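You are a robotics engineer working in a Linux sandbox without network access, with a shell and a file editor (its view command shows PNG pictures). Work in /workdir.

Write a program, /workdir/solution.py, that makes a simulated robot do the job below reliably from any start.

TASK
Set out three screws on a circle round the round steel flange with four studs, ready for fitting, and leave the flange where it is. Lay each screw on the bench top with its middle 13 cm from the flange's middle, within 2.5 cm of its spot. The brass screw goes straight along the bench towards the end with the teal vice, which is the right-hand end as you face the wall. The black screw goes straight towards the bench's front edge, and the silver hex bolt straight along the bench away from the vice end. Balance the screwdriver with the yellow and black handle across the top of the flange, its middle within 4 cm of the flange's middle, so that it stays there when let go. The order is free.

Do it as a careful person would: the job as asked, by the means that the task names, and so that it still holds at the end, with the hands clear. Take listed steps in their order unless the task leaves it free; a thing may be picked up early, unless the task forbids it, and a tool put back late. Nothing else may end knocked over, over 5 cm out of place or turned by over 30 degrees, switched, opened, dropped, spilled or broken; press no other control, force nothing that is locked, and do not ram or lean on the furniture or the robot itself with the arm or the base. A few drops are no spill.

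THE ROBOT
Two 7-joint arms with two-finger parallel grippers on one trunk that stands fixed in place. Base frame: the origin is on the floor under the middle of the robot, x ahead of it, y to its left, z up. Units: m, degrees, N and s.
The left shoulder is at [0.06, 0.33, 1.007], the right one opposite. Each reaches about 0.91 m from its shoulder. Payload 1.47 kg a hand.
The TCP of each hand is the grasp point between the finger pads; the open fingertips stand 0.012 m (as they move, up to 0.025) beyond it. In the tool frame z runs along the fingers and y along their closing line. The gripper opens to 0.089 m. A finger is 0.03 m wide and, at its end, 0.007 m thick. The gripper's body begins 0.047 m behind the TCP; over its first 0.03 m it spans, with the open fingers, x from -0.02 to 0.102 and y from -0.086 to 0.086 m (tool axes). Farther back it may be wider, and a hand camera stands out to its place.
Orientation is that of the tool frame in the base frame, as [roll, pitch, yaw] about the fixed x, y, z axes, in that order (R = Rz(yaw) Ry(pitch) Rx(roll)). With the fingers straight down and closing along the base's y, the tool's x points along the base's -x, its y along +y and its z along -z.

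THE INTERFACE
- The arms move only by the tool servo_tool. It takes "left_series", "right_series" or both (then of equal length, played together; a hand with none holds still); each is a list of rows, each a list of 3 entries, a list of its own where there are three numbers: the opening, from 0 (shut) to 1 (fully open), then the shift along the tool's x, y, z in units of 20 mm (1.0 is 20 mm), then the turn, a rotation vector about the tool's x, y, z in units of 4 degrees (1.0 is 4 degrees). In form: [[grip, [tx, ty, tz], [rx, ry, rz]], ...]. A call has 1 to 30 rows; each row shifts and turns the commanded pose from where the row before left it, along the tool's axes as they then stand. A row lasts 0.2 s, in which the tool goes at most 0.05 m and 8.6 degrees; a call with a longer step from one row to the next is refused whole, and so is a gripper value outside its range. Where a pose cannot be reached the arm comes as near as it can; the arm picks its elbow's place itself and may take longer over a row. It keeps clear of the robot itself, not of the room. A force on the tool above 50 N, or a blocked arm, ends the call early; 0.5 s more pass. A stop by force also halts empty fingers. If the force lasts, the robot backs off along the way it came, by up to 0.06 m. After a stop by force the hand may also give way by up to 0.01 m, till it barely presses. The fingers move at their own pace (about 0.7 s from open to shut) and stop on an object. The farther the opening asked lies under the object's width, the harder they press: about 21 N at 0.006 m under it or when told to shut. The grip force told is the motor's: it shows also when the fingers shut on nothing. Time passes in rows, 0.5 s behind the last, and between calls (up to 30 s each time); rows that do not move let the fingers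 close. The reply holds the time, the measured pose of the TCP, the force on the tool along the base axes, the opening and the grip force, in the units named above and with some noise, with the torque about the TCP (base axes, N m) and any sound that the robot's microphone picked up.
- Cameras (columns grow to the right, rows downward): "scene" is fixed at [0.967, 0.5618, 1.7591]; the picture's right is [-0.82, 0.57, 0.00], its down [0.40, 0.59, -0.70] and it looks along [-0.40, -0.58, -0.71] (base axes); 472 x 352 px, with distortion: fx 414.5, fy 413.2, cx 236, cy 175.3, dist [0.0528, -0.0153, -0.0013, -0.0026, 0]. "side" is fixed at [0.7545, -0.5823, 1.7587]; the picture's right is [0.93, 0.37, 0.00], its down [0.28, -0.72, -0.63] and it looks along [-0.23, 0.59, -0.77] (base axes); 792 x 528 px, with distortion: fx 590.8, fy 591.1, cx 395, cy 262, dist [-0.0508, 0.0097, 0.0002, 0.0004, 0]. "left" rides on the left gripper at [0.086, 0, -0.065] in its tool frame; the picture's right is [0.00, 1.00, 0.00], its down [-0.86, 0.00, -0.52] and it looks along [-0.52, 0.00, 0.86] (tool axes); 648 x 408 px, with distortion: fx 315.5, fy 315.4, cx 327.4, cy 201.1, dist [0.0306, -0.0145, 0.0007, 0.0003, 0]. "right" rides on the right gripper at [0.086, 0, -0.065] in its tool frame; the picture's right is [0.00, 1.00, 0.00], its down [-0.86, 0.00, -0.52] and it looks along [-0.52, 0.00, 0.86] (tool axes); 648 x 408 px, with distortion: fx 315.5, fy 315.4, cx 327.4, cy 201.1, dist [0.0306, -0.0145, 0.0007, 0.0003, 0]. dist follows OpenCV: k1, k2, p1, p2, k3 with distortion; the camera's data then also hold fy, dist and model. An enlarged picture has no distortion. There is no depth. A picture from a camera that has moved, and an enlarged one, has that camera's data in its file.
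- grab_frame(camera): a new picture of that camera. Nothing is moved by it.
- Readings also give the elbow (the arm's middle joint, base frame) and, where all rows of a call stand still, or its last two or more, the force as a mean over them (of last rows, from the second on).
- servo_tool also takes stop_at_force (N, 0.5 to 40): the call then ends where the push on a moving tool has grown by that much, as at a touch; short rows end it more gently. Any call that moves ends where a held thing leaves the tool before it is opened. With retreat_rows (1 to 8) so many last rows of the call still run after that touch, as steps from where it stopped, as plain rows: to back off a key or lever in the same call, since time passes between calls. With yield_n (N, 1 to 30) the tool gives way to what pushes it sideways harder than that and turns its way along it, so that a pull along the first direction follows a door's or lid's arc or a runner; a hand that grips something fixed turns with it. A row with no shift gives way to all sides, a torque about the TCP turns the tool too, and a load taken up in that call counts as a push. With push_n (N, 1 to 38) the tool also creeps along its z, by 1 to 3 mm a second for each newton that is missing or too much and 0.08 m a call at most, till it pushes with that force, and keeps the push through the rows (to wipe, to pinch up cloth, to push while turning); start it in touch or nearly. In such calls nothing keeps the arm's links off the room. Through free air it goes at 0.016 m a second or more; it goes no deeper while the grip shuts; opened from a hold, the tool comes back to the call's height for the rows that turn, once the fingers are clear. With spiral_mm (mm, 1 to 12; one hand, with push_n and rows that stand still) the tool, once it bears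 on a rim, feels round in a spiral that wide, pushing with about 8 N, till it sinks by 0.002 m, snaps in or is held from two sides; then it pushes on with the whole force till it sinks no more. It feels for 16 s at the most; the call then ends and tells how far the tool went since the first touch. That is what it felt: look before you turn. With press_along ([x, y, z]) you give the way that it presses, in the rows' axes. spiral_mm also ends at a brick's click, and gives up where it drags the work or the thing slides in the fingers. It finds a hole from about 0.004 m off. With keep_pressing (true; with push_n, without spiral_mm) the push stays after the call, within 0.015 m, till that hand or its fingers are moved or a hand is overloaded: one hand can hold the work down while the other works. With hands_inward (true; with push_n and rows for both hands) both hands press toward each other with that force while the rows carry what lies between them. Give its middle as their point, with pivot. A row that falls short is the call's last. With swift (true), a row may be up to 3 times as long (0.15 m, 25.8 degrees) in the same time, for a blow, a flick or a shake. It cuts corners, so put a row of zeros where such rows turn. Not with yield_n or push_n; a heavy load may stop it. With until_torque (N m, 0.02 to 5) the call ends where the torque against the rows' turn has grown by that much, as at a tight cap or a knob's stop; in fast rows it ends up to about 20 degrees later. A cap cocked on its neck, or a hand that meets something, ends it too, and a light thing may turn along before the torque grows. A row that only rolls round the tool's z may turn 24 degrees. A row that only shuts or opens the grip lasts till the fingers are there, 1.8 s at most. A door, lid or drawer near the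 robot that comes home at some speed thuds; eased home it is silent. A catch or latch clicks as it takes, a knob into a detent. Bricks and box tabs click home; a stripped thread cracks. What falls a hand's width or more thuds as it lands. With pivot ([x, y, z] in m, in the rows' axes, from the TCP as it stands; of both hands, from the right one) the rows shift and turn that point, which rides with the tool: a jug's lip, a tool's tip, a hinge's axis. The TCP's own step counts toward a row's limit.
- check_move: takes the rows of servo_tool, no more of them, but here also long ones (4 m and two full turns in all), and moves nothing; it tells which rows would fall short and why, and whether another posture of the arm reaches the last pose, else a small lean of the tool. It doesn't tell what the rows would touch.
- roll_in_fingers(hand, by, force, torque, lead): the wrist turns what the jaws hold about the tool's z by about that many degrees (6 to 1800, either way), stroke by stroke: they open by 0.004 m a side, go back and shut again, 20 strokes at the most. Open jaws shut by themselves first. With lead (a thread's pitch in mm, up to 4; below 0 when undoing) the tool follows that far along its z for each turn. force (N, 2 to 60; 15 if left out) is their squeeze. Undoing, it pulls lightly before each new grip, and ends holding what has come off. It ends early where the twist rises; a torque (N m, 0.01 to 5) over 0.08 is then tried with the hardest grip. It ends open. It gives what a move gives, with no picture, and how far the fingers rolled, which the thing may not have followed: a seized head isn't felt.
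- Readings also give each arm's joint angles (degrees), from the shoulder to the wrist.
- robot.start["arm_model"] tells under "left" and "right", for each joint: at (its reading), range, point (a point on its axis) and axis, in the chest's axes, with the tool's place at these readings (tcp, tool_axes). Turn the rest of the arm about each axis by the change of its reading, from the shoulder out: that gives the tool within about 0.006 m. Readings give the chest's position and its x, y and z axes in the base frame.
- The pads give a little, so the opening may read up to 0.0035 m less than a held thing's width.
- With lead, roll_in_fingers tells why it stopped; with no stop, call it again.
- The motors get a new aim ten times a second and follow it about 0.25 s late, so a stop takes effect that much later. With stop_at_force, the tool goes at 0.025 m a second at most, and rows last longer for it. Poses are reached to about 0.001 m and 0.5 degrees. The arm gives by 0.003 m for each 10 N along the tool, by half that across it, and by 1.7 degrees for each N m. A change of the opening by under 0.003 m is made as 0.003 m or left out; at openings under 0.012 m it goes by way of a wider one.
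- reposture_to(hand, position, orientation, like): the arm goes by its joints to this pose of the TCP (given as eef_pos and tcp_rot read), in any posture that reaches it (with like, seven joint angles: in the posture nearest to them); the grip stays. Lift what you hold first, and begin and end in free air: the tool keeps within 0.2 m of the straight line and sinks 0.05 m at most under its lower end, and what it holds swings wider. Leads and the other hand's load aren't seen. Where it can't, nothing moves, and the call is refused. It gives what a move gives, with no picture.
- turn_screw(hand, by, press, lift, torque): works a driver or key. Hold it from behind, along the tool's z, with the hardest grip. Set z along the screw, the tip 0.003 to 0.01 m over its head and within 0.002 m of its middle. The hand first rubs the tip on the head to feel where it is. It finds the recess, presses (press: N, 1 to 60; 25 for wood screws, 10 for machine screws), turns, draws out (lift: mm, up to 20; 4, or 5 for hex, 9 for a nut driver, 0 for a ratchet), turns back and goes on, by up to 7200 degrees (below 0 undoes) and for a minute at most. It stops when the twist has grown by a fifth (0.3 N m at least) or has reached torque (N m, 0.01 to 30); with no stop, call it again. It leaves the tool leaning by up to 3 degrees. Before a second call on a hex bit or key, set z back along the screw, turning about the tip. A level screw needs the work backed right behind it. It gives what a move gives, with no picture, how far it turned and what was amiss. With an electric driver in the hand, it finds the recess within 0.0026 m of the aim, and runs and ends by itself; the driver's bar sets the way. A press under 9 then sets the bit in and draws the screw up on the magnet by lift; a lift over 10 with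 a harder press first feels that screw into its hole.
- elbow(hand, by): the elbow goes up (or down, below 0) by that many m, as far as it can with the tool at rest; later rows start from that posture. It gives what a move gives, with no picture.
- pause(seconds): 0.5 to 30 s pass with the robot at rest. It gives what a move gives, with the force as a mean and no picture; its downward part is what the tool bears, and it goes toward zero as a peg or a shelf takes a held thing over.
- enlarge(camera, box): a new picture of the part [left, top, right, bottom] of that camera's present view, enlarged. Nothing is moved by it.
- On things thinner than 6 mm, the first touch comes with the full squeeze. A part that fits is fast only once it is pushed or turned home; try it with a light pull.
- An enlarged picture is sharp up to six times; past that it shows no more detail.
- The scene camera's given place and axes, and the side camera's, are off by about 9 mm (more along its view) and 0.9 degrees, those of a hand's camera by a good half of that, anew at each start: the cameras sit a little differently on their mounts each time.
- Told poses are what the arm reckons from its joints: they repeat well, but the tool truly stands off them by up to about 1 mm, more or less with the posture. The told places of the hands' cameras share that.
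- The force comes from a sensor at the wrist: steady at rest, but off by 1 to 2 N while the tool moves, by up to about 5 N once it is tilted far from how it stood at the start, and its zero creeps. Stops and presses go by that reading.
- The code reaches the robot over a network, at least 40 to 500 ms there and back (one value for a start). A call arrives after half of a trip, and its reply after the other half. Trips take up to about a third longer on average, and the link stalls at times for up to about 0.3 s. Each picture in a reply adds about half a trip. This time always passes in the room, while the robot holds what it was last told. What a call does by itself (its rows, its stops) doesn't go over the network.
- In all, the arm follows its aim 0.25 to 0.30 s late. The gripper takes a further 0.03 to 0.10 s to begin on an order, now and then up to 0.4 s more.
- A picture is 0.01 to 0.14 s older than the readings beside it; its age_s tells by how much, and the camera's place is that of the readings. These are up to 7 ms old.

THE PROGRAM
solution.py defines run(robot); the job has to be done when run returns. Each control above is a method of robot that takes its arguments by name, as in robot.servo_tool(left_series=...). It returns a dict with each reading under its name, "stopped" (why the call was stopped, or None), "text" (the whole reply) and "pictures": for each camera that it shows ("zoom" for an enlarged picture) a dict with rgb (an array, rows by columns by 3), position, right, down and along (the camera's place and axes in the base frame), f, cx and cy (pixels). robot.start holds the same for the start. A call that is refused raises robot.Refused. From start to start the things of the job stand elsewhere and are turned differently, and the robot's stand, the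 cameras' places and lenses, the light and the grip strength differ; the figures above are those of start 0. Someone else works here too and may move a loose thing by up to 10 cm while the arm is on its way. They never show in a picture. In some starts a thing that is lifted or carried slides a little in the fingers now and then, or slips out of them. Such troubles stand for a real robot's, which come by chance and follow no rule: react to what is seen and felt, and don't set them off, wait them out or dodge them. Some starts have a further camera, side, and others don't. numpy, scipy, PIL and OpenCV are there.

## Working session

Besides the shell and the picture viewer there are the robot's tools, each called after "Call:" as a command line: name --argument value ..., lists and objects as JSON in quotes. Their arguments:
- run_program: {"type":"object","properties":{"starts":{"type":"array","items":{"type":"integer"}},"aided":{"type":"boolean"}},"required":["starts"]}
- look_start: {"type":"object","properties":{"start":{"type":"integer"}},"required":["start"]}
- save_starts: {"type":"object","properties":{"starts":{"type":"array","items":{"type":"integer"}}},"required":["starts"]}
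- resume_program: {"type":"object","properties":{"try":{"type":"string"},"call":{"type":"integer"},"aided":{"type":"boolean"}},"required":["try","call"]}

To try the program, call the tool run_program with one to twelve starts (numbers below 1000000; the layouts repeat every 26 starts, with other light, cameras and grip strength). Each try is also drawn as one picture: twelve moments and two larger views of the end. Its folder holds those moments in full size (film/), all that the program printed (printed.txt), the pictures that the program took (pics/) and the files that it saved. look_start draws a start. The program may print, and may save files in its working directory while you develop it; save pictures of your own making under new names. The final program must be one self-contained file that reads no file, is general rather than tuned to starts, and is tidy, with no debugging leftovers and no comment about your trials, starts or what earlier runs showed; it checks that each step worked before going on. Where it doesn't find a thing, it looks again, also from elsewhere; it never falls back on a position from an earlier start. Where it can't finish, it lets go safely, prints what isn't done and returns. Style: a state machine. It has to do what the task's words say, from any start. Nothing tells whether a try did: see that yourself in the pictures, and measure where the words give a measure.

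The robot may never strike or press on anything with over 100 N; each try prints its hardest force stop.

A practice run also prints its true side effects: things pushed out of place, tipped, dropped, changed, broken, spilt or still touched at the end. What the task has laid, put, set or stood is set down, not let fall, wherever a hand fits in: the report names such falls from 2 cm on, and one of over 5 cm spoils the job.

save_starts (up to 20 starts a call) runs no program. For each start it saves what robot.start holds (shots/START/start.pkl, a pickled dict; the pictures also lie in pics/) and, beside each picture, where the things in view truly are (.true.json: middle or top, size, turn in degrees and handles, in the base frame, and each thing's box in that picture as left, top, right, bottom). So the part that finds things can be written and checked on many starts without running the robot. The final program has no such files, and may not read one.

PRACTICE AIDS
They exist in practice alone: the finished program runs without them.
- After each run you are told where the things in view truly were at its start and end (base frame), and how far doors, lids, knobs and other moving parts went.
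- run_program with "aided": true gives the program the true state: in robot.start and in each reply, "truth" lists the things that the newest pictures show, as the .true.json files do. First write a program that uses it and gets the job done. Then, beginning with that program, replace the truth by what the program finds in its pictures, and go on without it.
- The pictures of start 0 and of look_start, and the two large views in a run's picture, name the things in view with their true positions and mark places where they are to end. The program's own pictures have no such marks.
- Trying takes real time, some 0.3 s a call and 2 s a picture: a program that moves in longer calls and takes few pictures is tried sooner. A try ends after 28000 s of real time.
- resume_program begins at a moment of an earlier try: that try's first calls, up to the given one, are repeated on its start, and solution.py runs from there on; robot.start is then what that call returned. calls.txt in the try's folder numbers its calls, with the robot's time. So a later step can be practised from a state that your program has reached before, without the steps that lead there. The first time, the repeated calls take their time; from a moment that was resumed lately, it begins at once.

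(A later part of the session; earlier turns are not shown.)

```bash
        options = self.options(name, hold, goals, True)
        if goals and min((cost for cost, _ in options), default=np.inf) > stop_cost:
            ending = np.min([self.hold_costs(hold, place) + cost for place, cost in goals], axis=0)
            stops = [(place, cost + stop_cost + np.min(self.hold_costs(hold, place) + ending))
                     for place, cost in self.stops(name)]
            options += self.options(name, hold, stops, False)
            for spare in spares:
                options += [(cost + 4.0, transfer) for cost, transfer in self.options(name, spare, stops, False)]
        return self.ranked(options)

    def asides(self, name):
        """Transfers that only move a thing out of the way, best first."""
        return self.ranked(self.options(name, KINDS[name].holds[0], self.stops(name), False))

    def blocker(self, name):
        """The thing, if any, that leaves no room to take a thing or to lay it at its goal."""
        world, hold = self.world, KINDS[name].holds[0]
        others = {other: discs(other, place) for other, place in world.things.items() if other != name}
        if not self.goals(name):
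            return min(others, key=lambda other: length(others[other][:, :2] - world.spot(name)).min(), default=None)
        fingers = finger_discs(hold, world.things[name], hold.openings[-1])
        return next((other for other in others if gaps(fingers, others[other]).min() < -0.002), None)

    def sweep(self, transfer):
        """Discs for all that a carried thing and the fingers pass over."""
        start, end, hold = self.world.things[transfer.name], transfer.target, transfer.hold
        turn = np.diff([transfer.arm.winding(transfer.pose(place, 0.0)) for place in (start, end)])[0]
        parts = []
        for part in np.linspace(0.0, 1.0, 25):
            angle, grip = start.angle + part * turn, (1.0 - part) * start.at(hold.at) + part * end.at(hold.at)
            parts.append(footprint(transfer.name, hold, Place(grip - hold.at * unit(angle), angle)))
        return np.concatenate(parts)

    def carry_height(self, transfer):
        """How high over the bench a thing is carried: just clear of what lies on its way."""
        obstacles = self.world.obstacles(transfer.name)
        return 0.012 + obstacles[gaps(self.sweep(transfer), obstacles) < 0.015, 3].max(initial=0.004)
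E
cat > src/5_job.py <<'E'


# ---------------------------------------------------------------- The job

# Posts, as distances ahead of a shoulder and outward from it: those for each look at the bench, and
# the one where an idle hand waits.
PARK = (0.32, 0.16)
SURVEYS = (((0.5, -0.08), PARK), ((0.5, 0.15), (0.38, -0.15), PARK))
MOST_TRIES = 12


class Job:
    """The state machine: each state is a method that returns the next one."""

    def __init__(self, robot):
        self.arms = [Arm(robot, "left"), Arm(robot, "right")]
        self.world = self.planner = self.transfer = None
        self.surveys, self.pictures = list(SURVEYS), []
        self.doubted, self.sought, self.lookouts = {FLANGE, *KINDS}, None, []
        self.tries, self.stops = Counter(), Counter()
        self.accepted, self.given_up, self.missed = set(), set(), {}
        self.planned_from = self.carry_height = None
        self.bench_felt = self.returning = self.reviewed = False

    def run(self):
        state = self.survey
        while state:
            state = state()

    # Steps that the states share.

    def park(self, arm):
        post = arm.post(*PARK)
        if not arm.is_at(post):
            arm.grip = FULL_OPENING
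            arm.move(*arm.route(post, self.world.bench.z + TRAVEL))

    def make_way_for(self, arm):
        for other in self.arms:
            if other is not arm:
                self.park(other)

    def travel(self, arm, pose):
        self.make_way_for(arm)
        arm.grip = FULL_OPENING
        return arm.move(*arm.route(pose, self.world.bench.z + TRAVEL))

    def look(self, arm):
        """Learns from a new picture; returns the names of what was found in it."""
        if arm.opening < FULL_OPENING - 0.001:
            arm.set_grip(FULL_OPENING)
        return self.world.take_in(arm.camera.view(arm.camera.take()))

    def hover(self, transfer):
        """The pose just over a thing from which the hand's camera sees it whole."""
        place = self.world.things[transfer.name]
        grip = replace(transfer, hold=KINDS[transfer.name].holds[0]).pose(place, self.world.support(transfer.name, place))
        return grip.raised(CLEAR).backed_up_to(grip.tcp[2] + HOVER)

    def reachable(self, transfer):
        world, arm = self.world, transfer.arm
        self.make_way_for(arm)
        start, end = (transfer.pose(place, world.bench.z) for place in (world.things[transfer.name], transfer.target))
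        there = arm.route(self.hover(transfer), world.bench.z + TRAVEL)
        return arm.can_follow(*there, start, start.raised(CLEAR), end.raised(CLEAR), end)

    def holding(self):
        least, most = self.transfer.hold.reads
        return least < self.transfer.arm.opening < most

    def is_done(self, name):
        """Whether a thing lies well within its tolerance; once accepted it is allowed a little more."""
        if self.world.slack(name) > (0.006 if name in self.accepted else 0.012):
            self.accepted.add(name)
            return True
        self.accepted.discard(name)
        return False

    # The states that find things.

    def survey(self):
        """Takes pictures straight down from high posts, before anything is known of the bench."""
        posts = self.surveys.pop(0)
        for arm in self.arms:
            for post in posts:
                arm.move(arm.post(*post))
                self.pictures.append((arm.camera, arm.camera.take()))
        return self.find_bench

    def find_bench(self):
        views = [camera.view(picture) for camera, picture in self.pictures]
        z, agreement = bench_height(views)
        bench, edge = front_edge(views, z)
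        if agreement < LEAST_AGREEMENT or edge < LEAST_EDGE:
            return self.survey if self.surveys else self.finish
        self.world = World(bench)
        self.planner = Planner(self.arms, self.world)
        for view in views:
            self.doubted -= self.world.take_in(view) - {FLANGE}
        return self.inspect

    def inspect(self):
        """Starts a look for the next thing whose place is in doubt."""
        self.sought = next((name for name in (FLANGE, *KINDS) if name in self.doubted), None)
        if self.sought is None:
            return self.choose
        self.lookouts = self.world.lookouts(self.sought)
        return self.search

    def search(self):
        """Looks from one place after another until the sought thing shows."""
        world = self.world
        if not self.lookouts:
            self.doubted.remove(self.sought)
            world.things.pop(self.sought, None)
            if self.sought == FLANGE:
                world.flange = None
            return self.inspect if world.flange else self.finish
        xy, distance = self.lookouts.pop(0)
        views = [(*arm.viewpoint(lifted(xy, world.bench.z), distance), arm) for arm in self.arms]
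        cost, pose, arm = min(views, key=lambda view: view[0] + view[2].is_at(view[2].post(*PARK)))
        if np.isfinite(cost):
            self.travel(arm, pose)
            self.doubted -= self.look(arm)
        return self.search if self.sought in self.doubted else self.inspect

    # The states that move things.

    def choose(self):
        """Plans the next transfer: the screws first, so that the screwdriver is not in their way."""
        for name in KINDS:
            if name not in self.world.things or name in self.given_up or self.is_done(name):
                continue
            blocker = self.planner.blocker(name)
            options = self.planner.asides(blocker) if blocker else []
            options += self.planner.transfers(name, 4.0 * (1 + self.stops[name]))
            self.transfer = next(filter(self.reachable, options), None) if self.tries[name] < MOST_TRIES else None
            if self.transfer:
                self.tries[name] += 1
                return self.approach
            self.given_up.add(name)
        return self.finish if self.reviewed else self.review

    def approach(self):
        transfer = self.transfer
        self.planned_from = self.world.things[transfer.name]
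        return self.aim if self.travel(transfer.arm, self.hover(transfer)) else self.choose

    def aim(self):
        """Looks from just above the thing, and goes on once two sightings in a row agree."""
        world, name = self.world, self.transfer.name
        for _ in range(4):
            before = world.things[name]
            if name not in self.look(self.transfer.arm):
                # If a look from elsewhere has just shown it here again, it is only hard to see from so near.
                if name in self.missed and before.is_near(self.missed.pop(name), 0.008, 10.0):
                    return self.grasp
                self.missed[name] = before
                self.doubted.add(name)
                return self.inspect
            if not world.things[name].is_near(self.planned_from, 0.02, 15.0):
                return self.choose
            if world.things[name].is_near(before, 0.004, 5.0):
                return self.grasp
        return self.choose

    def grasp(self):
        """Straddles the thing, feels for what it lies on and shuts the fingers just above that."""
        transfer, world = self.transfer, self.world
        arm, hold, place = transfer.arm, transfer.hold, world.things[transfer.name]
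        obstacles, support = world.obstacles(transfer.name), world.support(transfer.name, place)
        roomy = (width for width in hold.openings if gaps(finger_discs(hold, place, width), obstacles).min() > 0.004)
        # A rolled hand's lower finger touches early, so it goes down in two stages, the second narrower.
        stages = [next(roomy, hold.openings[-1])] + ([hold.width + 0.005] if transfer.roll else [])
        grip = transfer.pose(place, support)
        self.reviewed = self.returning = False
        arm.grip = stages[0]
        if not arm.move(grip.raised(CLEAR)):
            return self.withdraw
        for opening in stages:
            arm.set_grip(opening)
            touched = arm.feel_down(grip.raised(-0.02))
            felt = arm.pose.tcp[2] - tip_depth(opening, transfer.tilt, transfer.roll)
            if not touched or abs(felt - support) > (0.005 if self.bench_felt else 0.014):
                return self.withdraw
        arm.move(arm.pose.raised(max(hold.tip_gap, transfer.pose(place, felt).tcp[2] - arm.pose.tcp[2])))
        arm.set_grip(0.0)
        if not self.holding():
            return self.let_go
        world.bench.z, self.bench_felt = world.bench.z + felt - support, True
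        self.carry_height = self.planner.carry_height(transfer)
        return self.carry

    def carry(self):
        arm = self.transfer.arm
        over = self.transfer.pose(self.transfer.target, self.world.bench.z + self.carry_height)
        lift = arm.pose.raised(over.tcp[2] - arm.pose.tcp[2])
        arrived = arm.move(lift, step=0.012) and arm.move(over, step=0.025, turn=5.0)
        if not self.holding():
            return self.withdraw
        return self.set_down if arrived or self.returning else self.turn_back

    def set_down(self):
        """Lowers the thing until it rests; a touch too high means that something is in the way."""
        transfer = self.transfer
        place = transfer.held_place()
        rest = transfer.pose(place, self.world.support(transfer.name, place))
        for force in (TOUCH, FIRM_TOUCH):
            transfer.arm.feel_down(rest.raised(-0.022), force)
            if not self.holding():
                return self.withdraw
            if transfer.arm.pose.tcp[2] < rest.tcp[2] + 0.005:
                self.stops[transfer.name] += not transfer.final
                return self.let_go
        return self.let_go if self.returning else self.turn_back

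    def turn_back(self):
        """Takes the thing back to where it lay."""
        self.transfer = replace(self.transfer, target=self.world.things[self.transfer.name], final=False)
        self.returning = True
        return self.carry

    def let_go(self):
        arm = self.transfer.arm
        arm.set_grip(max(arm.opening, self.transfer.hold.width / 2) + RELEASE)
        return self.withdraw

    def withdraw(self):
        """Lifts the empty hand. The thing should lie under it, but only a look will tell."""
        transfer = self.transfer
        self.world.things[transfer.name] = transfer.held_place()
        self.doubted |= {FLANGE, transfer.name}
        transfer.arm.move(transfer.arm.pose.raised(CLEAR), step=0.015)
        return self.inspect

    # The states that end the job.

    def review(self):
        """Has everything looked at once more, since any of it may have been disturbed."""
        self.doubted, self.reviewed = {FLANGE, *KINDS}, True
        return self.inspect

    def finish(self):
        if self.world is None:
            print("Not done: the bench was not found.")
            return None
        for arm in self.arms:
            self.park(arm)
        if self.world.flange is None:
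            print("Not done: the flange was not found.")
            return None
        for name in KINDS:
            if name not in self.world.things:
                print(f"Not done: the {name} was not found.")
            elif self.world.slack(name) < 0.0:
                print(f"Not done: the {name} is not in its place.")
        return None


def run(robot):
    Job(robot).run()
E
cat > src/9_dev.py <<'E'

# ---- development only
import pickle as _pk, builtins as _b, time as _time
_F=open('log.txt','w')
def _log(*a): _b.print(*a,file=_F,flush=True)
def print(*a): _b.print(*a); _log(*a)
class _Spy:
    def __init__(s,r): s._r=r; s.start=r.start; s.Refused=r.Refused; s.log=[]; s.truth={}; s.last=r.start; s.low=9; s.n=0; s.note(r.start,'start')
    def note(s,r,what):
        for t in r.get('truth',[]):
            if 'centre' not in t: continue
            o=s.truth.get(t['name'])
            if o and (np.linalg.norm(np.subtract(o['centre'],t['centre']))>0.004 or abs(wrap(o.get('yaw',0)-t.get('yaw',0)))>4):
                _log('      truth',r.get('t',''),what[:5],t['name'][-11:],o['centre'],'->',t['centre'],t.get('yaw'),t.get('tilt'))
            s.truth[t['name']]=t
    def __getattr__(s,k):
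        f=getattr(s._r,k)
        def g(**a):
            try: r=f(**a)
            except s.Refused as x: _log('      REFUSED',k,x); raise
            s.n+=1
            if 't' in r:
                s.last=r; s.low=min(s.low,r['left_elbow'][2],r['right_elbow'][2])
            if r.get('stopped') and 'as much as was asked' not in r['stopped']: _log('      STOPPED',r['stopped'])
            if k=='check_move' and 'short' in r['text']: _log('      check:',r['text'][:200])
            if k=='servo_tool':
                extra=[l for l in r['text'].split('\n') if not l.startswith(('t:','left_','right_','chest','left joints','right joints','stopped in'))]
                if extra: _log('      text:',extra)
            s.note(r,k)
            if r.get('pictures'):
                c=list(r['pictures'])[0]; p=dict(r['pictures'][c]); p['rgb']=cv2.imencode('.png',p['rgb'])[1]
                s.log.append(dict(n=s.n,cam=c,pic=p,truth=r.get('truth'),known=dict(s.truth),state=_STATE[0],
                    read={k:v for k,v in s.last.items() if k.startswith(('left_','right_'))}))
            return r
        return g
_STATE=['']
def _trace(name):
    f=getattr(Job,name)
    def g(self):
        _STATE[0]=name; t=self.transfer; extra=''
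        if name=='approach': extra=f"{t.name} {t.arm.name} at {t.hold.at} facing {t.facing} tilt {t.tilt} roll {t.roll} -> {t.target.xy.round(3)} {t.target.angle:.0f} final {t.final}"
        if name in ('set_down','carry'): extra=f"open {t.arm.opening} h {self.carry_height:.3f} z {self.world.bench.z:.4f}"
        if name in ('let_go','withdraw','turn_back'):
            p=t.held_place(); extra=f"open {t.arm.opening} dz {t.arm.pose.tcp[2]-t.pose(p,self.world.support(t.name,p)).tcp[2]:.4f} at {p.xy.round(3)}"
        if name=='search': extra=f"{self.sought} {np.round(self.lookouts[0][0],2) if self.lookouts else None}"
        if name=='finish' and self.world: extra=str({n:round(float(self.world.slack(n)),4) for n in KINDS})+f" tries {dict(self.tries)}"
        if name not in('inspect','choose'): _log(f"[{_SPY[0].last['t']:.0f}s #{_SPY[0].n}] {name} {extra}")
        r=f(self)
        if name=='find_bench': _log('   ',self.world and self.world.bench,[(a.camera.offset.round(4),round(a.camera.match,2)) for a in self.arms])
        return r
    setattr(Job,name,g)
for _n in ('survey','find_bench','search','inspect','choose','approach','aim','grasp','carry','set_down','turn_back','let_go','withdraw','review','finish'): _trace(_n)
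_take=World.take_in
def _take_in(self,view):
    t0=_time.process_time(); f=_take(self,view)
    _log(f'    saw #{_SPY[0].n} {_time.process_time()-t0:.1f}s',' | '.join(f"{n[:3]} {p.xy[0]:.3f} {p.xy[1]:.3f} {wrap(p.angle):.0f} ({p.score:.2f})" for n in (FLANGE,*KINDS) if n in f for p in [self.flange if n==FLANGE else self.things[n]]))
    return f
World.take_in=_take_in
_SPY=[None]; _run=run
def run(robot):
    _SPY[0]=_Spy(robot)
    try: _run(_SPY[0])
    finally:
        _log('lowest elbow',_SPY[0].low)
        _pk.dump(_SPY[0].log,open('log.pkl','wb'))
E
rm src/2_stub.py
cat > build.sh <<'E'
#!/bin/bash
cd /workdir/src
P="1_head.py 2_view.py 2b_bench.py 2c_find.py 2d_world.py 3_arm.py 4_plan.py 5_job.py"
cat $P > ../tmp/final.py
if [ "$1" = final ]; then cp ../tmp/final.py ../solution.py; else cat $P 9_dev.py > ../solution.py; fi
python -m py_compile ../tmp/final.py && wc -l ../tmp/final.py; awk 'length>120{print FILENAME": "FNR": "length}' $P
E
chmod +x build.sh; ./build.sh; python -m pyflakes tmp/final.py 2>&1 | head; python --version
```

```text
1193 ../tmp/final.py
2b_bench.py: 17: 121
2d_world.py: 34: 123
5_job.py: 57: 122
python3.13: No module named pyflakes
Python 3.13.15
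```

```bash
cd /workdir && ls && cat build.sh && cat src/1_head.py src/2_view.py src/2b_bench.py
```

```text
build.sh
data.py
edit.py
mont.py
old
pics
runs
shots
solution.py
src
start0
summ.py
tmp
#!/bin/bash
cd /workdir/src
P="1_head.py 2_view.py 2b_bench.py 2c_find.py 2d_world.py 3_arm.py 4_plan.py 5_job.py"
cat $P > ../tmp/final.py
if [ "$1" = final ]; then cp ../tmp/final.py ../solution.py; else cat $P 9_dev.py > ../solution.py; fi
python -m py_compile ../tmp/final.py && wc -l ../tmp/final.py; awk 'length>120{print FILENAME": "FNR": "length}' $P
"""Sets out three screws round the flange and balances the screwdriver on top of it.

The hand cameras find the bench, the flange and the loose things. Each thing is then gripped from
above, carried low and set down by touch, and the result is looked at and put right if need be.

Lengths are in metres and angles in degrees, in the robot's base frame. A hand's pose is its TCP,
its heading (the way its camera side faces), its tilt (how far the fingers lean that way) and its
roll (how far they lean to the left of it).
"""
from collections import Counter
from dataclasses import dataclass, replace

import cv2
import numpy as np
from scipy.spatial.transform import Rotation

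FLANGE, DRIVER, BRASS, BLACK, BOLT = "flange", "screwdriver", "brass screw", "black screw", "hex bolt"

# The job. Each screw's spot is given as a turn from the direction that faces the wall.
CIRCLE = 0.13
SPOT_TURN = {BRASS: -90.0, BLACK: 180.0, BOLT: 90.0}
SPOT_TOLERANCE, DRIVER_TOLERANCE = 0.025, 0.04
DRIVER_LEAD = 0.014  # its middle is laid this far past the flange's, to bring the heavy handle inboard

# The flange, and the strip of the bench within which the arms work.
FLANGE_RADIUS, FLANGE_THICK = 0.0745, 0.016
STUD_CIRCLE, STUD_RADIUS, STUD_TOP = 0.058, 0.006, 0.030
WORK_DEPTH, WORK_SPAN = 0.56, 0.8

# The gripper and the arm.
FULL_OPENING, RELEASE = 0.089, 0.010
FINGER_HALF_WIDTH, FINGER_THICK = 0.016, 0.008
WRIST_BACK, WRIST_SIDE, ARM_SPAN, TRUNK_RADIUS = 0.247, 0.076, 0.634, 0.3
CAMERA_AT, CAMERA_LEAN = np.array([0.086, 0.0, -0.065]), 31.0
TILTS, ROLLS = np.arange(0.0, 55.0, 5.0), np.array([0.0, 10.0, -10.0, 20.0, -20.0, 30.0, -30.0])

# Heights of the hand over a thing or the bench, and the camera's distance for an overview.
CLEAR, HOVER, TRAVEL, OVERVIEW = 0.04, 0.075, 0.14, 0.31


@dataclass(frozen=True)
class Hold:
    """A way to grip a thing. Places on a thing are measured along its axis from its middle."""
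    at: float
    height: float     # of the axis over what the thing lies on
    width: float
    reads: tuple      # the range of openings that read when it is gripped
    openings: tuple   # for coming down over it, roomiest first
    tip_gap: float    # left under the fingertips when they are shut
    easy_roll: float  # a hand that rolls further cannot get its fingers well round it


@dataclass(frozen=True)
class Kind:
    """The shape of a thing and its holds. Any hold after the first is only for fetching it nearer."""
    height: float   # of its middle over what it lies on
    top: float
    outline: tuple  # (from, to, radius) of each part
    holds: tuple


SCREW = Kind(0.005, 0.014, ((-0.036, 0.036, 0.007),),
             (Hold(0.0, 0.007, 0.008, (0.003, 0.017), (0.036, 0.028, 0.021, 0.016), 0.0008, 10.0),))
KINDS = {
    BRASS: SCREW,
    BLACK: SCREW,
    BOLT: Kind(0.007, 0.016, ((-0.023, 0.023, 0.008),),
               (Hold(0.0, 0.008, 0.010, (0.005, 0.020), (0.040, 0.030, 0.024, 0.020), 0.0008, 10.0),)),
    DRIVER: Kind(0.0155, 0.032, ((-0.092, -0.012, 0.017), (0.0, 0.104, 0.004)),
                 (Hold(-0.045, 0.0155, 0.033, (0.022, 0.039), (0.060, 0.050, 0.043), 0.002, 14.0),
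                  Hold(0.028, 0.0155, 0.006, (0.002, 0.011), (0.030, 0.022), 0.002, 45.0))),
}


@dataclass
class Place:
    """Where a thing lies: its middle and the direction of its axis (a screwdriver's to the tip)."""
    xy: np.ndarray
    angle: float
    score: float = 0.0

    def at(self, along):
        return self.xy + np.multiply.outer(along, unit(self.angle))

    def is_near(self, other, distance, angle):
        return length(self.xy - other.xy) < distance and abs(wrap(self.angle - other.angle)) < angle


def wrap(angle, period=360.0):
    return (angle + period / 2) % period - period / 2


def unit(angle):
    angle = np.radians(angle)
    return np.stack([np.cos(angle), np.sin(angle)], -1)


def bearing(vector):
    return np.degrees(np.arctan2(vector[..., 1], vector[..., 0]))


def length(vector):
    return np.linalg.norm(vector, axis=-1)


def lifted(xy, z):
    z = np.broadcast_to(z, np.shape(xy)[:-1])
    return np.concatenate([xy, z[..., None]], -1)


def finger_direction(heading, tilt, roll=0.0):
    tilt, roll = np.radians(tilt), np.radians(roll)
    level = unit(heading) * np.sin(tilt)[..., None] + unit(heading + 90.0) * (np.cos(tilt) * np.sin(roll))[..., None]
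    return lifted(level, -np.cos(tilt) * np.cos(roll))


def tool_axes(heading, tilt, roll=0.0):
    x, z = finger_direction(heading, tilt + 90.0, roll), finger_direction(heading, tilt, roll)
    return np.column_stack([x, np.cross(z, x), z])


def tip_length(opening):
    """How far the fingertips stand beyond the TCP; they swing forward as they shut."""
    return np.interp(opening, [0.013, 0.027, 0.044, 0.067, 0.089], [0.0245, 0.0243, 0.0229, 0.0187, 0.0115])


def tip_depth(opening, tilt, roll):
    """How far the lowest corner of a finger lies below the TCP."""
    tilt, roll = np.radians(tilt), np.radians(np.abs(roll))
    upright = tip_length(opening) * np.cos(tilt) + FINGER_HALF_WIDTH * np.sin(tilt)
    return upright * np.cos(roll) + (opening / 2 + FINGER_THICK) * np.sin(roll)


def pinch_lead(hold, tilt):
    """How far ahead of the TCP the tilted pads cross the axis of a thing that lies on the bench."""
    tilt = np.radians(np.maximum(tilt, 0.1))
    rise = hold.height - hold.tip_gap
    corner = tip_length(hold.width) * np.sin(tilt) - FINGER_HALF_WIDTH * np.cos(tilt)
    ahead = np.minimum(rise / np.tan(tilt), 2 * FINGER_HALF_WIDTH * np.cos(tilt))
    return corner + (ahead - rise * np.tan(tilt)) / 2


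def holding_tcp(hold, place, support, heading, tilt, roll):
    """Where the TCP is when the hand holds a thing that lies at a place."""
    height = hold.tip_gap + tip_depth(hold.width, tilt, roll)
    aside = (height - hold.height) * np.tan(np.radians(roll))
    xy = place.at(hold.at) - pinch_lead(hold, tilt)[..., None] * unit(heading) - aside[..., None] * unit(heading + 90.0)
    return lifted(xy, support + height)


def on_flange(name, place, flange):
    """Whether a thing's weight rests on the flange."""
    return flange is not None and length(place.at(KINDS[name].holds[0].at) - flange.xy) < FLANGE_RADIUS


def discs(name, place):
    """A thing's footprint as rows of x, y and radius."""
    return np.concatenate([lifted(place.at(np.linspace(a, b, 9)), radius) for a, b, radius in KINDS[name].outline])


def finger_discs(hold, place, opening):
    """The footprint of the two fingers where they straddle a thing."""
    line = place.at(hold.at + np.linspace(-0.02, 0.02, 7))
    side = (opening + FINGER_THICK) / 2 * unit(place.angle + 90.0)
    return lifted(np.concatenate([line - side, line + side]), FINGER_THICK / 2)


def gaps(own, others):
    """The gap from each of some discs to the nearest of one's own."""
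    return (length(own[:, None, :2] - others[None, :, :2]) - own[:, None, 2] - others[None, :, 2]).min(0)


# ---------------------------------------------------------------- Seeing

LEAST_FINGER_MATCH, LEAST_FLANGE_MATCH, LEAST_MATCH = 0.45, 0.48, 0.62
LEAST_AGREEMENT, LEAST_EDGE = 0.15, 0.4

# The edges of a fully open finger that show against the bench, and a hull of all of it (tool axes).
FINGER_OUTLINE = np.array([[0.016, 0.0515, -0.004], [0.016, 0.0515, 0.0115], [0.016, 0.0445, 0.0115],
                           [-0.016, 0.0445, 0.0115], [-0.016, 0.0445, -0.012]])
FINGER_HULL = np.array([[x, y, z] for x in (-0.018, 0.018) for y, z in
                        ((0.042, 0.014), (0.054, 0.014), (0.042, -0.05), (0.059, -0.012), (0.07, -0.05))])


def grid(centre, half_size, step):
    """Points over a level square; columns run along x and rows along y."""
    ticks = np.arange(-round(half_size / step), round(half_size / step) + 1) * step
    return centre + np.stack(np.meshgrid(ticks, ticks), -1)


def smooth(image, sigma):
    return cv2.GaussianBlur(image, (0, 0), sigma)


def slopes(image):
    return np.stack([cv2.Sobel(image, cv2.CV_32F, *order) / 8 for order in ((1, 0), (0, 1))], -1)


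def shrunk(mask, pixels):
    return cv2.erode(mask.astype(np.uint8), np.ones((2 * pixels + 1,) * 2, np.uint8)) > 0


def pick(image, pixels):
    return cv2.remap(image, pixels.astype(np.float32), None, cv2.INTER_LINEAR)


class View:
    """A hand camera's picture. The camera's told place is corrected by an offset in its own axes."""

    def __init__(self, picture, offset=(0.0, 0.0, 0.0)):
        self.rgb = picture["rgb"].astype(np.float32)
        self.axes = np.array([picture["right"], picture["down"], picture["along"]])
        self.told_position = np.array(picture["position"])
        self.position = self.told_position + np.dot(offset, self.axes)
        self.focal = np.array([picture["f"], picture.get("fy", picture["f"])])
        self.centre = np.array([picture["cx"], picture["cy"]])
        self.distortion = picture.get("dist", np.zeros(5))
        self.clear = np.full(self.rgb.shape[:2], 255, np.uint8)
        for side in (1, -1):
            corners = self.project(self.from_tool(FINGER_HULL * [1, side, 1]))
            cv2.fillConvexPoly(self.clear, cv2.convexHull(corners.astype(np.int32)), 0)

    def from_tool(self, points):
        lean = np.radians(CAMERA_LEAN)
        mount = np.array([[0.0, 1.0, 0.0], [-np.cos(lean), 0.0, -np.sin(lean)], [-np.sin(lean), 0.0, np.cos(lean)]])
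        return self.told_position + (points - CAMERA_AT) @ mount.T @ self.axes

    def project(self, points):
        rays = (points - self.position) @ self.axes.T
        x, y = (np.clip(rays[..., i] / np.maximum(rays[..., 2], 1e-3), -1.3, 1.3) for i in (0, 1))
        k1, k2, p1, p2, k3 = self.distortion
        r2 = x * x + y * y
        radial = 1 + r2 * (k1 + r2 * (k2 + r2 * k3))
        across = x * radial + 2 * p1 * x * y + p2 * (r2 + 2 * x * x)
        down = y * radial + p1 * (r2 + 2 * y * y) + 2 * p2 * x * y
        return np.stack([across, down], -1) * self.focal + self.centre

    def along_ray(self, xy, z, other_z):
        """Where the line of sight through a point crosses another height."""
        return self.position[:2] + (xy - self.position[:2]) * (self.position[2] - other_z) / (self.position[2] - z)

    def footprint(self, z):
        """The middle and half size of a square that holds what the picture shows well of a level plane."""
        height = self.position[2] - z
        return self.position[:2] - height * self.axes[2, :2] / self.axes[2, 2], min(0.45, 1.3 * height)

    def shows(self, points):
        """Which points of a grid lie in the picture and clear of the fingers."""
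        return pick(self.clear, self.project(points)) > 250

    def sample(self, points, step):
        """The log colours at a grid of points so far apart, and which of them the picture shows."""
        pixels = self.project(points)
        blur = 0.5 * step * self.focal[0] / (self.position[2] - points[0, 0, 2])
        image = smooth(self.rgb, min(blur, 3.0)) if blur > 0.5 else self.rgb
        colours = cv2.remap(image, pixels.astype(np.float32), None, cv2.INTER_LINEAR, borderMode=cv2.BORDER_REPLICATE)
        return np.log(colours + 10.0), pick(self.clear, pixels) > 250


def camera_offset(picture):
    """How far a hand camera sits off its told place, from where its own open fingers show, and how clearly."""
    view = View(picture)
    grey = np.log(view.rgb.mean(-1) + 10.0)
    parts = np.linspace(0.15, 0.85, 8)[:, None, None]
    rim = (FINGER_OUTLINE[:-1] + parts * np.diff(FINGER_OUTLINE, axis=0)).reshape(-1, 3)
    points = view.from_tool(np.concatenate([rim, rim * [1, -1, 1]]))
    ways = np.diff(view.project(view.from_tool(FINGER_OUTLINE)), axis=0)
    outward = np.tile(ways[:, ::-1] * [-1, 1] / length(ways)[:, None], (len(parts), 1))
    outward = np.concatenate([outward, outward * [-1, 1]])
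    best = np.zeros(3)
    for span, sigma in ((0.014, 4.0), (0.003, 1.5), (0.0008, 1.5)):
        offsets = best + np.stack(np.meshgrid(*[np.linspace(-span, span, 15)] * 3), -1).reshape(-1, 3)
        rise = pick(slopes(smooth(grey, sigma)), view.project(points - (offsets @ view.axes)[:, None]))
        scores = np.tanh(np.sum(rise * outward, -1) * sigma / 0.3).mean(-1)
        best = offsets[np.argmax(scores)]
    return best, scores.max()


class Camera:
    """A hand's camera, with the clearest measure so far of how it sits on its mount."""

    def __init__(self, robot, name):
        self.robot, self.name = robot, name
        self.offset, self.match = np.zeros(3), LEAST_FINGER_MATCH

    def take(self):
        picture = self.robot.grab_frame(camera=self.name)["pictures"][self.name]
        offset, match = camera_offset(picture)
        if match > self.match:
            self.offset, self.match = offset, match
        return picture

    def view(self, picture):
        return View(picture, self.offset)


@dataclass
class Bench:
    """The bench top: its height, the direction that faces the wall and its front edge's distance."""
    z: float
    angle: float
    edge: float

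    def depth(self, xy):
        return xy @ unit(self.angle) - self.edge

    def along(self, xy):
        return xy @ unit(self.angle + 90.0)

    def point(self, along, depth):
        return np.multiply.outer(along, unit(self.angle + 90.0)) + np.multiply.outer(depth + self.edge, unit(self.angle))


def bench_height(views):
    """The height of the level plane on which pictures from above agree best, and how well."""
    step = 0.005
    points = grid(np.mean([view.position[:2] for view in views], 0), 0.7, step)
    lowest = min(view.position[2] for view in views)

    def agreement(z):
        total, squares, count = 0.0, 0.0, 0
        for view in views:
            colours, seen = view.sample(lifted(points, z), step)
            grey, seen = colours.mean(-1), shrunk(seen, 3) & (length(points) > TRUNK_RADIUS)
            detail = np.tanh((smooth(grey, 0.7) - smooth(grey, 2.5)) / 0.015) * seen
            total, squares, count = total + detail, squares + detail ** 2, count + seen
        return np.sum(total ** 2 - squares) / (np.sum(squares * (count - 1)) + 200.0)

    heights = np.arange(lowest - 0.6, lowest - 0.2, 0.012)
    heights = heights[np.argmax([agreement(z) for z in heights])] + np.arange(-0.01, 0.011, 0.002)
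    scores = [agreement(z) for z in heights]
    return heights[np.argmax(scores)], max(scores)


def front_edge(views, z):
    """The bench behind the longest straight step from dark to light on its plane, and that step's length."""
    step, reach = 0.004, 1.1
    points = grid(np.zeros(2), reach, step)
    places, rises = [], []
    for view in views:
        colours, seen = view.sample(lifted(points, z), step)
        rise = slopes(smooth(colours.mean(-1), 1.2))
        strong = shrunk(seen, 4) & (length(rise) > 0.012)
        places.append(points[strong])
        rises.append(rise[strong] / (length(rise[strong])[:, None] + 0.04))
    places, rises = np.concatenate(places), np.concatenate(rises)
    best = (0.0, None)
    for angle in np.arange(-100.0, 100.0, 0.5):
        across, distance = rises @ unit(angle), places @ unit(angle)
        votes = np.where((np.abs(across) > 4 * np.abs(rises @ unit(angle + 90.0))) & (distance > 0.15), across, 0.0)
        profile = np.bincount((np.clip(distance, 0.0, 0.85) / step + 0.5).astype(int), votes, 256)[:int(0.8 / step)]
        profile = np.convolve(profile, [0.1, 0.25, 0.3, 0.25, 0.1], "same") * step
        if profile.max() > best[0]:
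            best = (profile.max(), Bench(z, angle, np.argmax(profile) * step))
    return best[1], best[0]
```

```bash
cd /workdir && cat src/2c_find.py src/2d_world.py
```

```text
class Sheet:
    """A view laid flat on a plane over the bench, as layers that tell how it differs from the bare top."""

    def __init__(self, view, bench, centre, half_size, height, step):
        self.view, self.z, self.step = view, bench.z + height, step
        self.points = grid(centre, half_size, step)
        colours, seen = view.sample(lifted(self.points, self.z), step)
        depth = bench.depth(self.points)
        self.top = seen & (depth > 0.012) & (depth < WORK_DEPTH)
        change = (colours - self.bare_top(colours)) * self.top[..., None]
        dark, yellow = -change.mean(-1), change[..., :2].mean(-1) - change[..., 2]
        rise = slopes(smooth(colours.mean(-1), 0.001 / step)) * shrunk(self.top, 2)[..., None] * (0.004 / step)
        self.layers = {
            "edges": smooth(np.tanh(length(rise) / 0.12)[..., None] * unit(2.0 * bearing(rise)), 0.7),
            "busy": np.tanh((length(rise) + 0.3 * np.abs(dark)) / 0.35),
            "black": np.tanh(np.maximum(0.0, dark - 2.0 * np.maximum(0.0, yellow - 0.1)) / 0.9),
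            "brassy": np.tanh(yellow / 0.45),
            "yellow": np.tanh(np.maximum(0.0, yellow - 0.6 * np.maximum(0.0, dark) - 0.05) / 0.3),
        }

    def bare_top(self, colours):
        """The colours that the top would have with nothing on it."""
        weight, window = self.top.astype(np.float32), (round(0.15 / self.step),) * 2
        nearby = cv2.blur(colours * weight[..., None], window) / (cv2.blur(weight, window)[..., None] + 1e-4)
        filled = np.clip(45.0 * np.where(self.top[..., None], colours, nearby), 0, 255).astype(np.uint8)
        middle = cv2.medianBlur(filled, 2 * round(0.06 / self.step) + 1)
        return smooth(middle.astype(np.float32) + 0.5, 0.004 / self.step) / 45.0

    def read(self, layer, places, offsets):
        """A layer's values at each offset from each place."""
        places, offsets = ((part / self.step).astype(np.float32) for part in (places - self.points[0, 0], offsets))
        return cv2.remap(self.layers[layer], *(places[:, i, None] + offsets[:, i] for i in (0, 1)), cv2.INTER_LINEAR)

    def marked(self, layer, spread, taken):
        """Points outside the taken discs near which a layer stands out."""
        share = smooth(self.layers[layer], spread / self.step)
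        points = self.points[(share > 0.15) & (np.indices(share.shape).sum(0) % 2 == 0)]
        for x, y, radius in taken:
            points = points[length(points - [x, y]) > radius]
        return points[::len(points) // 6000 + 1]

    def best(self, score, places, angles):
        """The place and angle at which a pattern scores highest."""
        def box(layer, start, end, right, left):
            """For each place, the mean of a layer over a rectangle in the pattern's own axes."""
            along, across = (np.linspace(a, b, round(abs(b - a) / (1.6 * self.step)) + 1)
                             for a, b in ((start, end), (right, left)))
            offsets = along[:, None, None] * unit(angle) + across[:, None] * unit(angle + 90.0)
            return self.read(layer, places, offsets.reshape(-1, 2)).mean(1)

        found = Place(self.points[0, 0], 0.0, -np.inf)
        for angle in angles if len(places) else ():
            scores = score(box)
            if scores.max() > found.score:
                found = Place(places[np.argmax(scores)], angle, float(scores.max()))
        return found

    def roundness(self, centres, radius, count):
        """How much of a circle round each centre runs along an edge."""
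        angles = np.linspace(0.0, 360.0, count, endpoint=False)
        return np.sum(self.read("edges", centres, radius * unit(angles)) * unit(2.0 * angles), -1).mean(1)

    def roughness(self, points):
        """How dense the edges are round a grid of points; infinite where the picture doesn't show it."""
        pixels = (points - self.points[0, 0]) / self.step
        shown = pick(shrunk(self.top, round(0.012 / self.step)).astype(np.float32), pixels) > 0.99
        return np.where(shown, pick(smooth(self.layers["busy"], 0.01 / self.step), pixels), np.inf)


def band(box, layer, start, end, width, near, far):
    """How far a layer stands out in a strip along the axis, over strips on both sides of it."""
    sides = box(layer, start, end, near, far) + box(layer, start, end, -far, -near)
    return box(layer, start, end, -width, width) - sides / 2


def evenly(parts):
    """A mean that favours parts which are all there."""
    return (np.min(parts, 0) + np.mean(parts, 0)) / 2


def screw_score(box, layer):
    """A thin bar of one colour, with a head at one end and nothing beyond either."""
    lengths = (-0.043, -0.025), (-0.025, 0.016), (0.016, 0.034)
    shank = evenly([band(box, layer, *part, 0.003, 0.007, 0.013) for part in lengths])
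    head = box(layer, -0.043, -0.038, -0.007, 0.007) - box(layer, 0.029, 0.034, -0.007, 0.007)
    beyond = np.maximum(box(layer, -0.058, -0.046, -0.003, 0.003), box(layer, 0.040, 0.054, -0.003, 0.003))
    return shank + 0.15 * head - np.maximum(beyond, 0.0)


def brass_score(box):
    return screw_score(box, "brassy") / 0.7


def black_score(box):
    return screw_score(box, "black") / 0.55


def bolt_score(box):
    """The bolt has the bench's own colour, so it is known by its edges: a short, wide bar of them."""
    lengths = (-0.031, -0.012), (-0.012, 0.012), (0.012, 0.031)
    body = evenly([box("busy", *part, side * 0.003, side * 0.009) for part in lengths for side in (1, -1)])
    sides = box("busy", -0.03, 0.03, 0.016, 0.022) + box("busy", -0.03, 0.03, -0.022, -0.016)
    beyond = box("busy", -0.048, -0.037, -0.009, 0.009) + box("busy", 0.037, 0.048, -0.009, 0.009)
    black, brassy = box("black", -0.028, 0.028, -0.003, 0.003), box("brassy", -0.028, 0.028, -0.004, 0.004)
    coloured = np.maximum(0.0, np.maximum(black - 0.5, brassy - 0.3))
    return (body - 0.4 * sides - 0.5 * beyond - coloured) / 0.42


def driver_score(box):
    """A black grip between a yellow butt and a yellow collar; the shaft tells which is which."""
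    butt = band(box, "yellow", -0.108, -0.094, 0.013, 0.016, 0.028)
    collar = band(box, "yellow", -0.028, -0.006, 0.012, 0.014, 0.026)
    grip = box("black", -0.085, -0.038, -0.006, 0.006) - box("yellow", -0.085, -0.038, -0.006, 0.006)
    handle = 0.5 * np.min([butt, collar, grip], 0) + 0.25 * (butt + collar)
    shaft = evenly([box("busy", start, start + 0.02, -0.008, 0.008) for start in (0.008, 0.028, 0.048)])
    behind = evenly([box("busy", start, start - 0.02, -0.008, 0.008) for start in (-0.12, -0.14, -0.16)])
    return handle * (0.85 + 0.15 * np.tanh((shaft - behind) / 0.15)) / 0.6


@dataclass(frozen=True)
class Pattern:
    """How a thing is told in a picture."""
    score: object  # about one for a good match
    layer: str     # stands out near the thing's middle,
    spread: float  # within this distance
    period: float  # the turn after which the thing looks the same
    frame: tuple   # (from, to, half width) of the strip that has to be in view

    def in_view(self, view, place, z):
        start, end, width = self.frame
        across = np.linspace(-width, width, 3)[:, None, None] * unit(place.angle + 90.0)
        return view.shows(lifted(place.at(np.linspace(start, end, 12)) + across, z)).all()


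PATTERNS = {DRIVER: Pattern(driver_score, "yellow", 0.012, 360.0, (-0.12, 0.03, 0.014)),
            BRASS: Pattern(brass_score, "brassy", 0.002, 360.0, (-0.048, 0.042, 0.008)),
            BLACK: Pattern(black_score, "black", 0.002, 360.0, (-0.052, 0.048, 0.010)),
            BOLT: Pattern(bolt_score, "busy", 0.002, 180.0, (-0.046, 0.046, 0.016))}


def middle_height(name, place, bench, flange):
    return bench.z + FLANGE_THICK * on_flange(name, place, flange) + KINDS[name].height


def best_match(name, sheet, bench, flange, taken):
    """The best match for a thing on a sheet, made exact on a finer sheet at the thing's own height."""
    pattern = PATTERNS[name]
    places = sheet.marked(pattern.layer, pattern.spread, taken)
    place = sheet.best(pattern.score, places, np.arange(0.0, pattern.period, 7.5))
    if place.score < LEAST_MATCH / 2:
        return place
    z = middle_height(name, place, bench, flange)
    place.xy = sheet.view.along_ray(place.xy, sheet.z, z)
    fine = Sheet(sheet.view, bench, place.xy, 0.075 - pattern.frame[0], z - bench.z, 0.001)
    for span, step, turns in ((0.012, 0.002, np.arange(-9.0, 10.0, 3.0)), (0.002, 0.0005, np.arange(-2.0, 3.0))):
        place = fine.best(pattern.score, grid(place.xy, span, step).reshape(-1, 2), place.angle + turns)
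    return place


def find_things(low, high, bench, flange):
    """The things that a picture shows whole. Each patch of it goes to the thing that matches it best."""
    rim = lifted(flange.xy + 0.07 * unit(np.arange(0.0, 360.0, 10.0)), 0.02) if flange else np.zeros((0, 3))
    found, taken = {}, np.zeros((0, 3))
    for rivals in ([DRIVER], [BRASS], [BLACK, BOLT]):
        for _ in range(len(rivals) + 2):
            sheet, barred = (high, taken) if DRIVER in rivals else (low, np.concatenate([taken, rim]))
            matches = {name: best_match(name, sheet, bench, flange, barred) for name in rivals if name not in found}
            name = max(matches, key=lambda rival: matches[rival].score, default=None)
            if name is None or matches[name].score < LEAST_MATCH:
                break
            place = matches[name]
            # A screw may show under the screwdriver's tip, so that part is left free.
            own = discs(name, place) + [0.0, 0.0, 0.008]
            taken = np.concatenate([taken, own[(own[:, :2] - place.xy) @ unit(place.angle) < 0.08]])
            if PATTERNS[name].in_view(sheet.view, place, middle_height(name, place, bench, flange)):
                found[name] = place
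    return found


def find_flange(sheet, bench):
    """The flange, if the picture shows its rim and studs. Its angle points midway between two studs."""
    places = sheet.points[::2, ::2][sheet.top[::2, ::2]]
    if not len(places):
        return None
    middle = places[np.argmax(sheet.roundness(places, FLANGE_RADIUS, 48))]
    fine = Sheet(sheet.view, bench, middle, 0.12, FLANGE_THICK, 0.001)
    places, angles = grid(middle, 0.012, 0.001).reshape(-1, 2), np.arange(0.0, 360.0, 2.0)
    tops = fine.view.along_ray(places + STUD_CIRCLE * unit(angles + 45.0)[:, None], bench.z + STUD_TOP, fine.z)
    studs = np.array([fine.roundness(top, STUD_RADIUS, 12) for top in tops]).reshape(4, -1, len(places)).mean(0)
    scores = 0.7 * fine.roundness(places, FLANGE_RADIUS, 96) + 0.5 * studs
    turn, index = np.unravel_index(np.argmax(scores), scores.shape)
    whole = fine.view.shows(lifted(places[index] + FLANGE_RADIUS * unit(angles)[None], fine.z)).mean() > 0.9
    return Place(places[index], angles[turn], scores.max()) if whole and scores.max() > LEAST_FLANGE_MATCH else None


# ---------------------------------------------------------------- Knowing

CELL, ROUGH = 0.015, 0.35


class World:
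    """What the pictures have shown of the bench and the things on it."""

    def __init__(self, bench):
        self.bench = bench
        self.flange = None
        self.things = {}
        self.cells = bench.point(*np.meshgrid(np.arange(-WORK_SPAN, WORK_SPAN, CELL), np.arange(0.0, WORK_DEPTH, CELL)))
        self.roughness = np.full(self.cells.shape[:2], np.inf)  # the least that any picture showed

    def take_in(self, view):
        """Learns from a picture; returns the names of what was found in it."""
        centre, reach = view.footprint(self.bench.z)
        low = Sheet(view, self.bench, centre, reach, 0.006, 0.002)
        high = Sheet(view, self.bench, centre, reach, 0.02, 0.003)
        flange = find_flange(high, self.bench)
        self.flange = flange or self.flange
        found = find_things(low, high, self.bench, self.flange)
        found = {name: place for name, place in found.items() if not self.is_another(place, found)}
        for name, place in found.items():
            if name != DRIVER and name in self.things:
                place.angle = self.things[name].angle + wrap(place.angle - self.things[name].angle, 180.0)
            self.things[name] = place
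        self.roughness = np.minimum(self.roughness, low.roughness(self.cells))
        known = self.obstacles(None)
        if len(known):
            self.roughness[gaps(known, lifted(self.cells.reshape(-1, 2), 0.025)).reshape(self.roughness.shape) < 0.0] = 0.0
        return {*found, FLANGE} if flange else {*found}

    def is_another(self, place, found):
        """Whether a match lies where another thing was seen more surely, and may be that thing."""
        return any(length(known.xy - place.xy) < 0.025 and known.score > place.score
                   for other, known in self.things.items() if other not in found)

    def spot(self, name):
        return self.flange.xy + CIRCLE * unit(self.bench.angle + SPOT_TURN[name])

    def support(self, name, place):
        """The height of what a thing lies on."""
        return self.bench.z + FLANGE_THICK * on_flange(name, place, self.flange)

    def slack(self, name):
        """How much farther from its goal a thing could lie and still be right."""
        if name not in self.things or self.flange is None:
            return -np.inf
        place = self.things[name]
        if name != DRIVER:
            return SPOT_TOLERANCE - length(place.xy - self.spot(name))
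        return DRIVER_TOLERANCE - length(place.xy - self.flange.xy) if on_flange(name, place, self.flange) else -np.inf

    def obstacles(self, name):
        """Discs for the flange and all things but one, with their heights in a fourth column."""
        parts = [[[*self.flange.xy, FLANGE_RADIUS, STUD_TOP]] if self.flange else np.zeros((0, 4))]
        for other, place in self.things.items():
            if other != name:
                parts.append(lifted(discs(other, place), self.support(other, place) - self.bench.z + KINDS[other].top))
        return np.concatenate(parts)

    def open_space(self, own, unseen_is_open):
        """The least gap from some discs to anything on the bench that is no part of the job."""
        bare = (self.roughness < ROUGH) | (np.isinf(self.roughness) & unseen_is_open)
        space = np.minimum(cv2.distanceTransform(bare.astype(np.uint8), cv2.DIST_L2, 3) * CELL, 1.0)
        cells = np.stack([self.bench.along(own[:, :2]) + WORK_SPAN, self.bench.depth(own[:, :2])], -1) / CELL
        cells = np.clip(cells, 0.0, np.array(space.shape[::-1]) - 1.0)
        return np.min(pick(space, cells[None])[0] - own[:, 2])

    def lookouts(self, name):
        """Points to look at for a thing, with distances: where it was last, then where least is known."""
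        last = self.flange if name == FLANGE else self.things.get(name)
        near = []
        if last:
            near = [(last.xy, OVERVIEW), (last.xy, 0.7 * OVERVIEW)]
            near += [(last.xy + 0.1 * unit(self.bench.angle + turn), OVERVIEW) for turn in (180.0, 90.0, -90.0)]
        unknown = np.where(np.isinf(self.roughness), 1.0, 10.0 * (self.roughness > ROUGH))
        sweep = []
        for depths, alongs in (((0.2,), np.linspace(-0.5, 0.5, 5)), ((0.08, 0.34), np.linspace(-0.55, 0.55, 6))):
            points = [self.bench.point(along, depth) for along in alongs for depth in depths]
            sweep += sorted(points, key=lambda point: -unknown[length(self.cells - point) < 0.17].sum())
        return near + [(point, OVERVIEW) for point in sweep]
```

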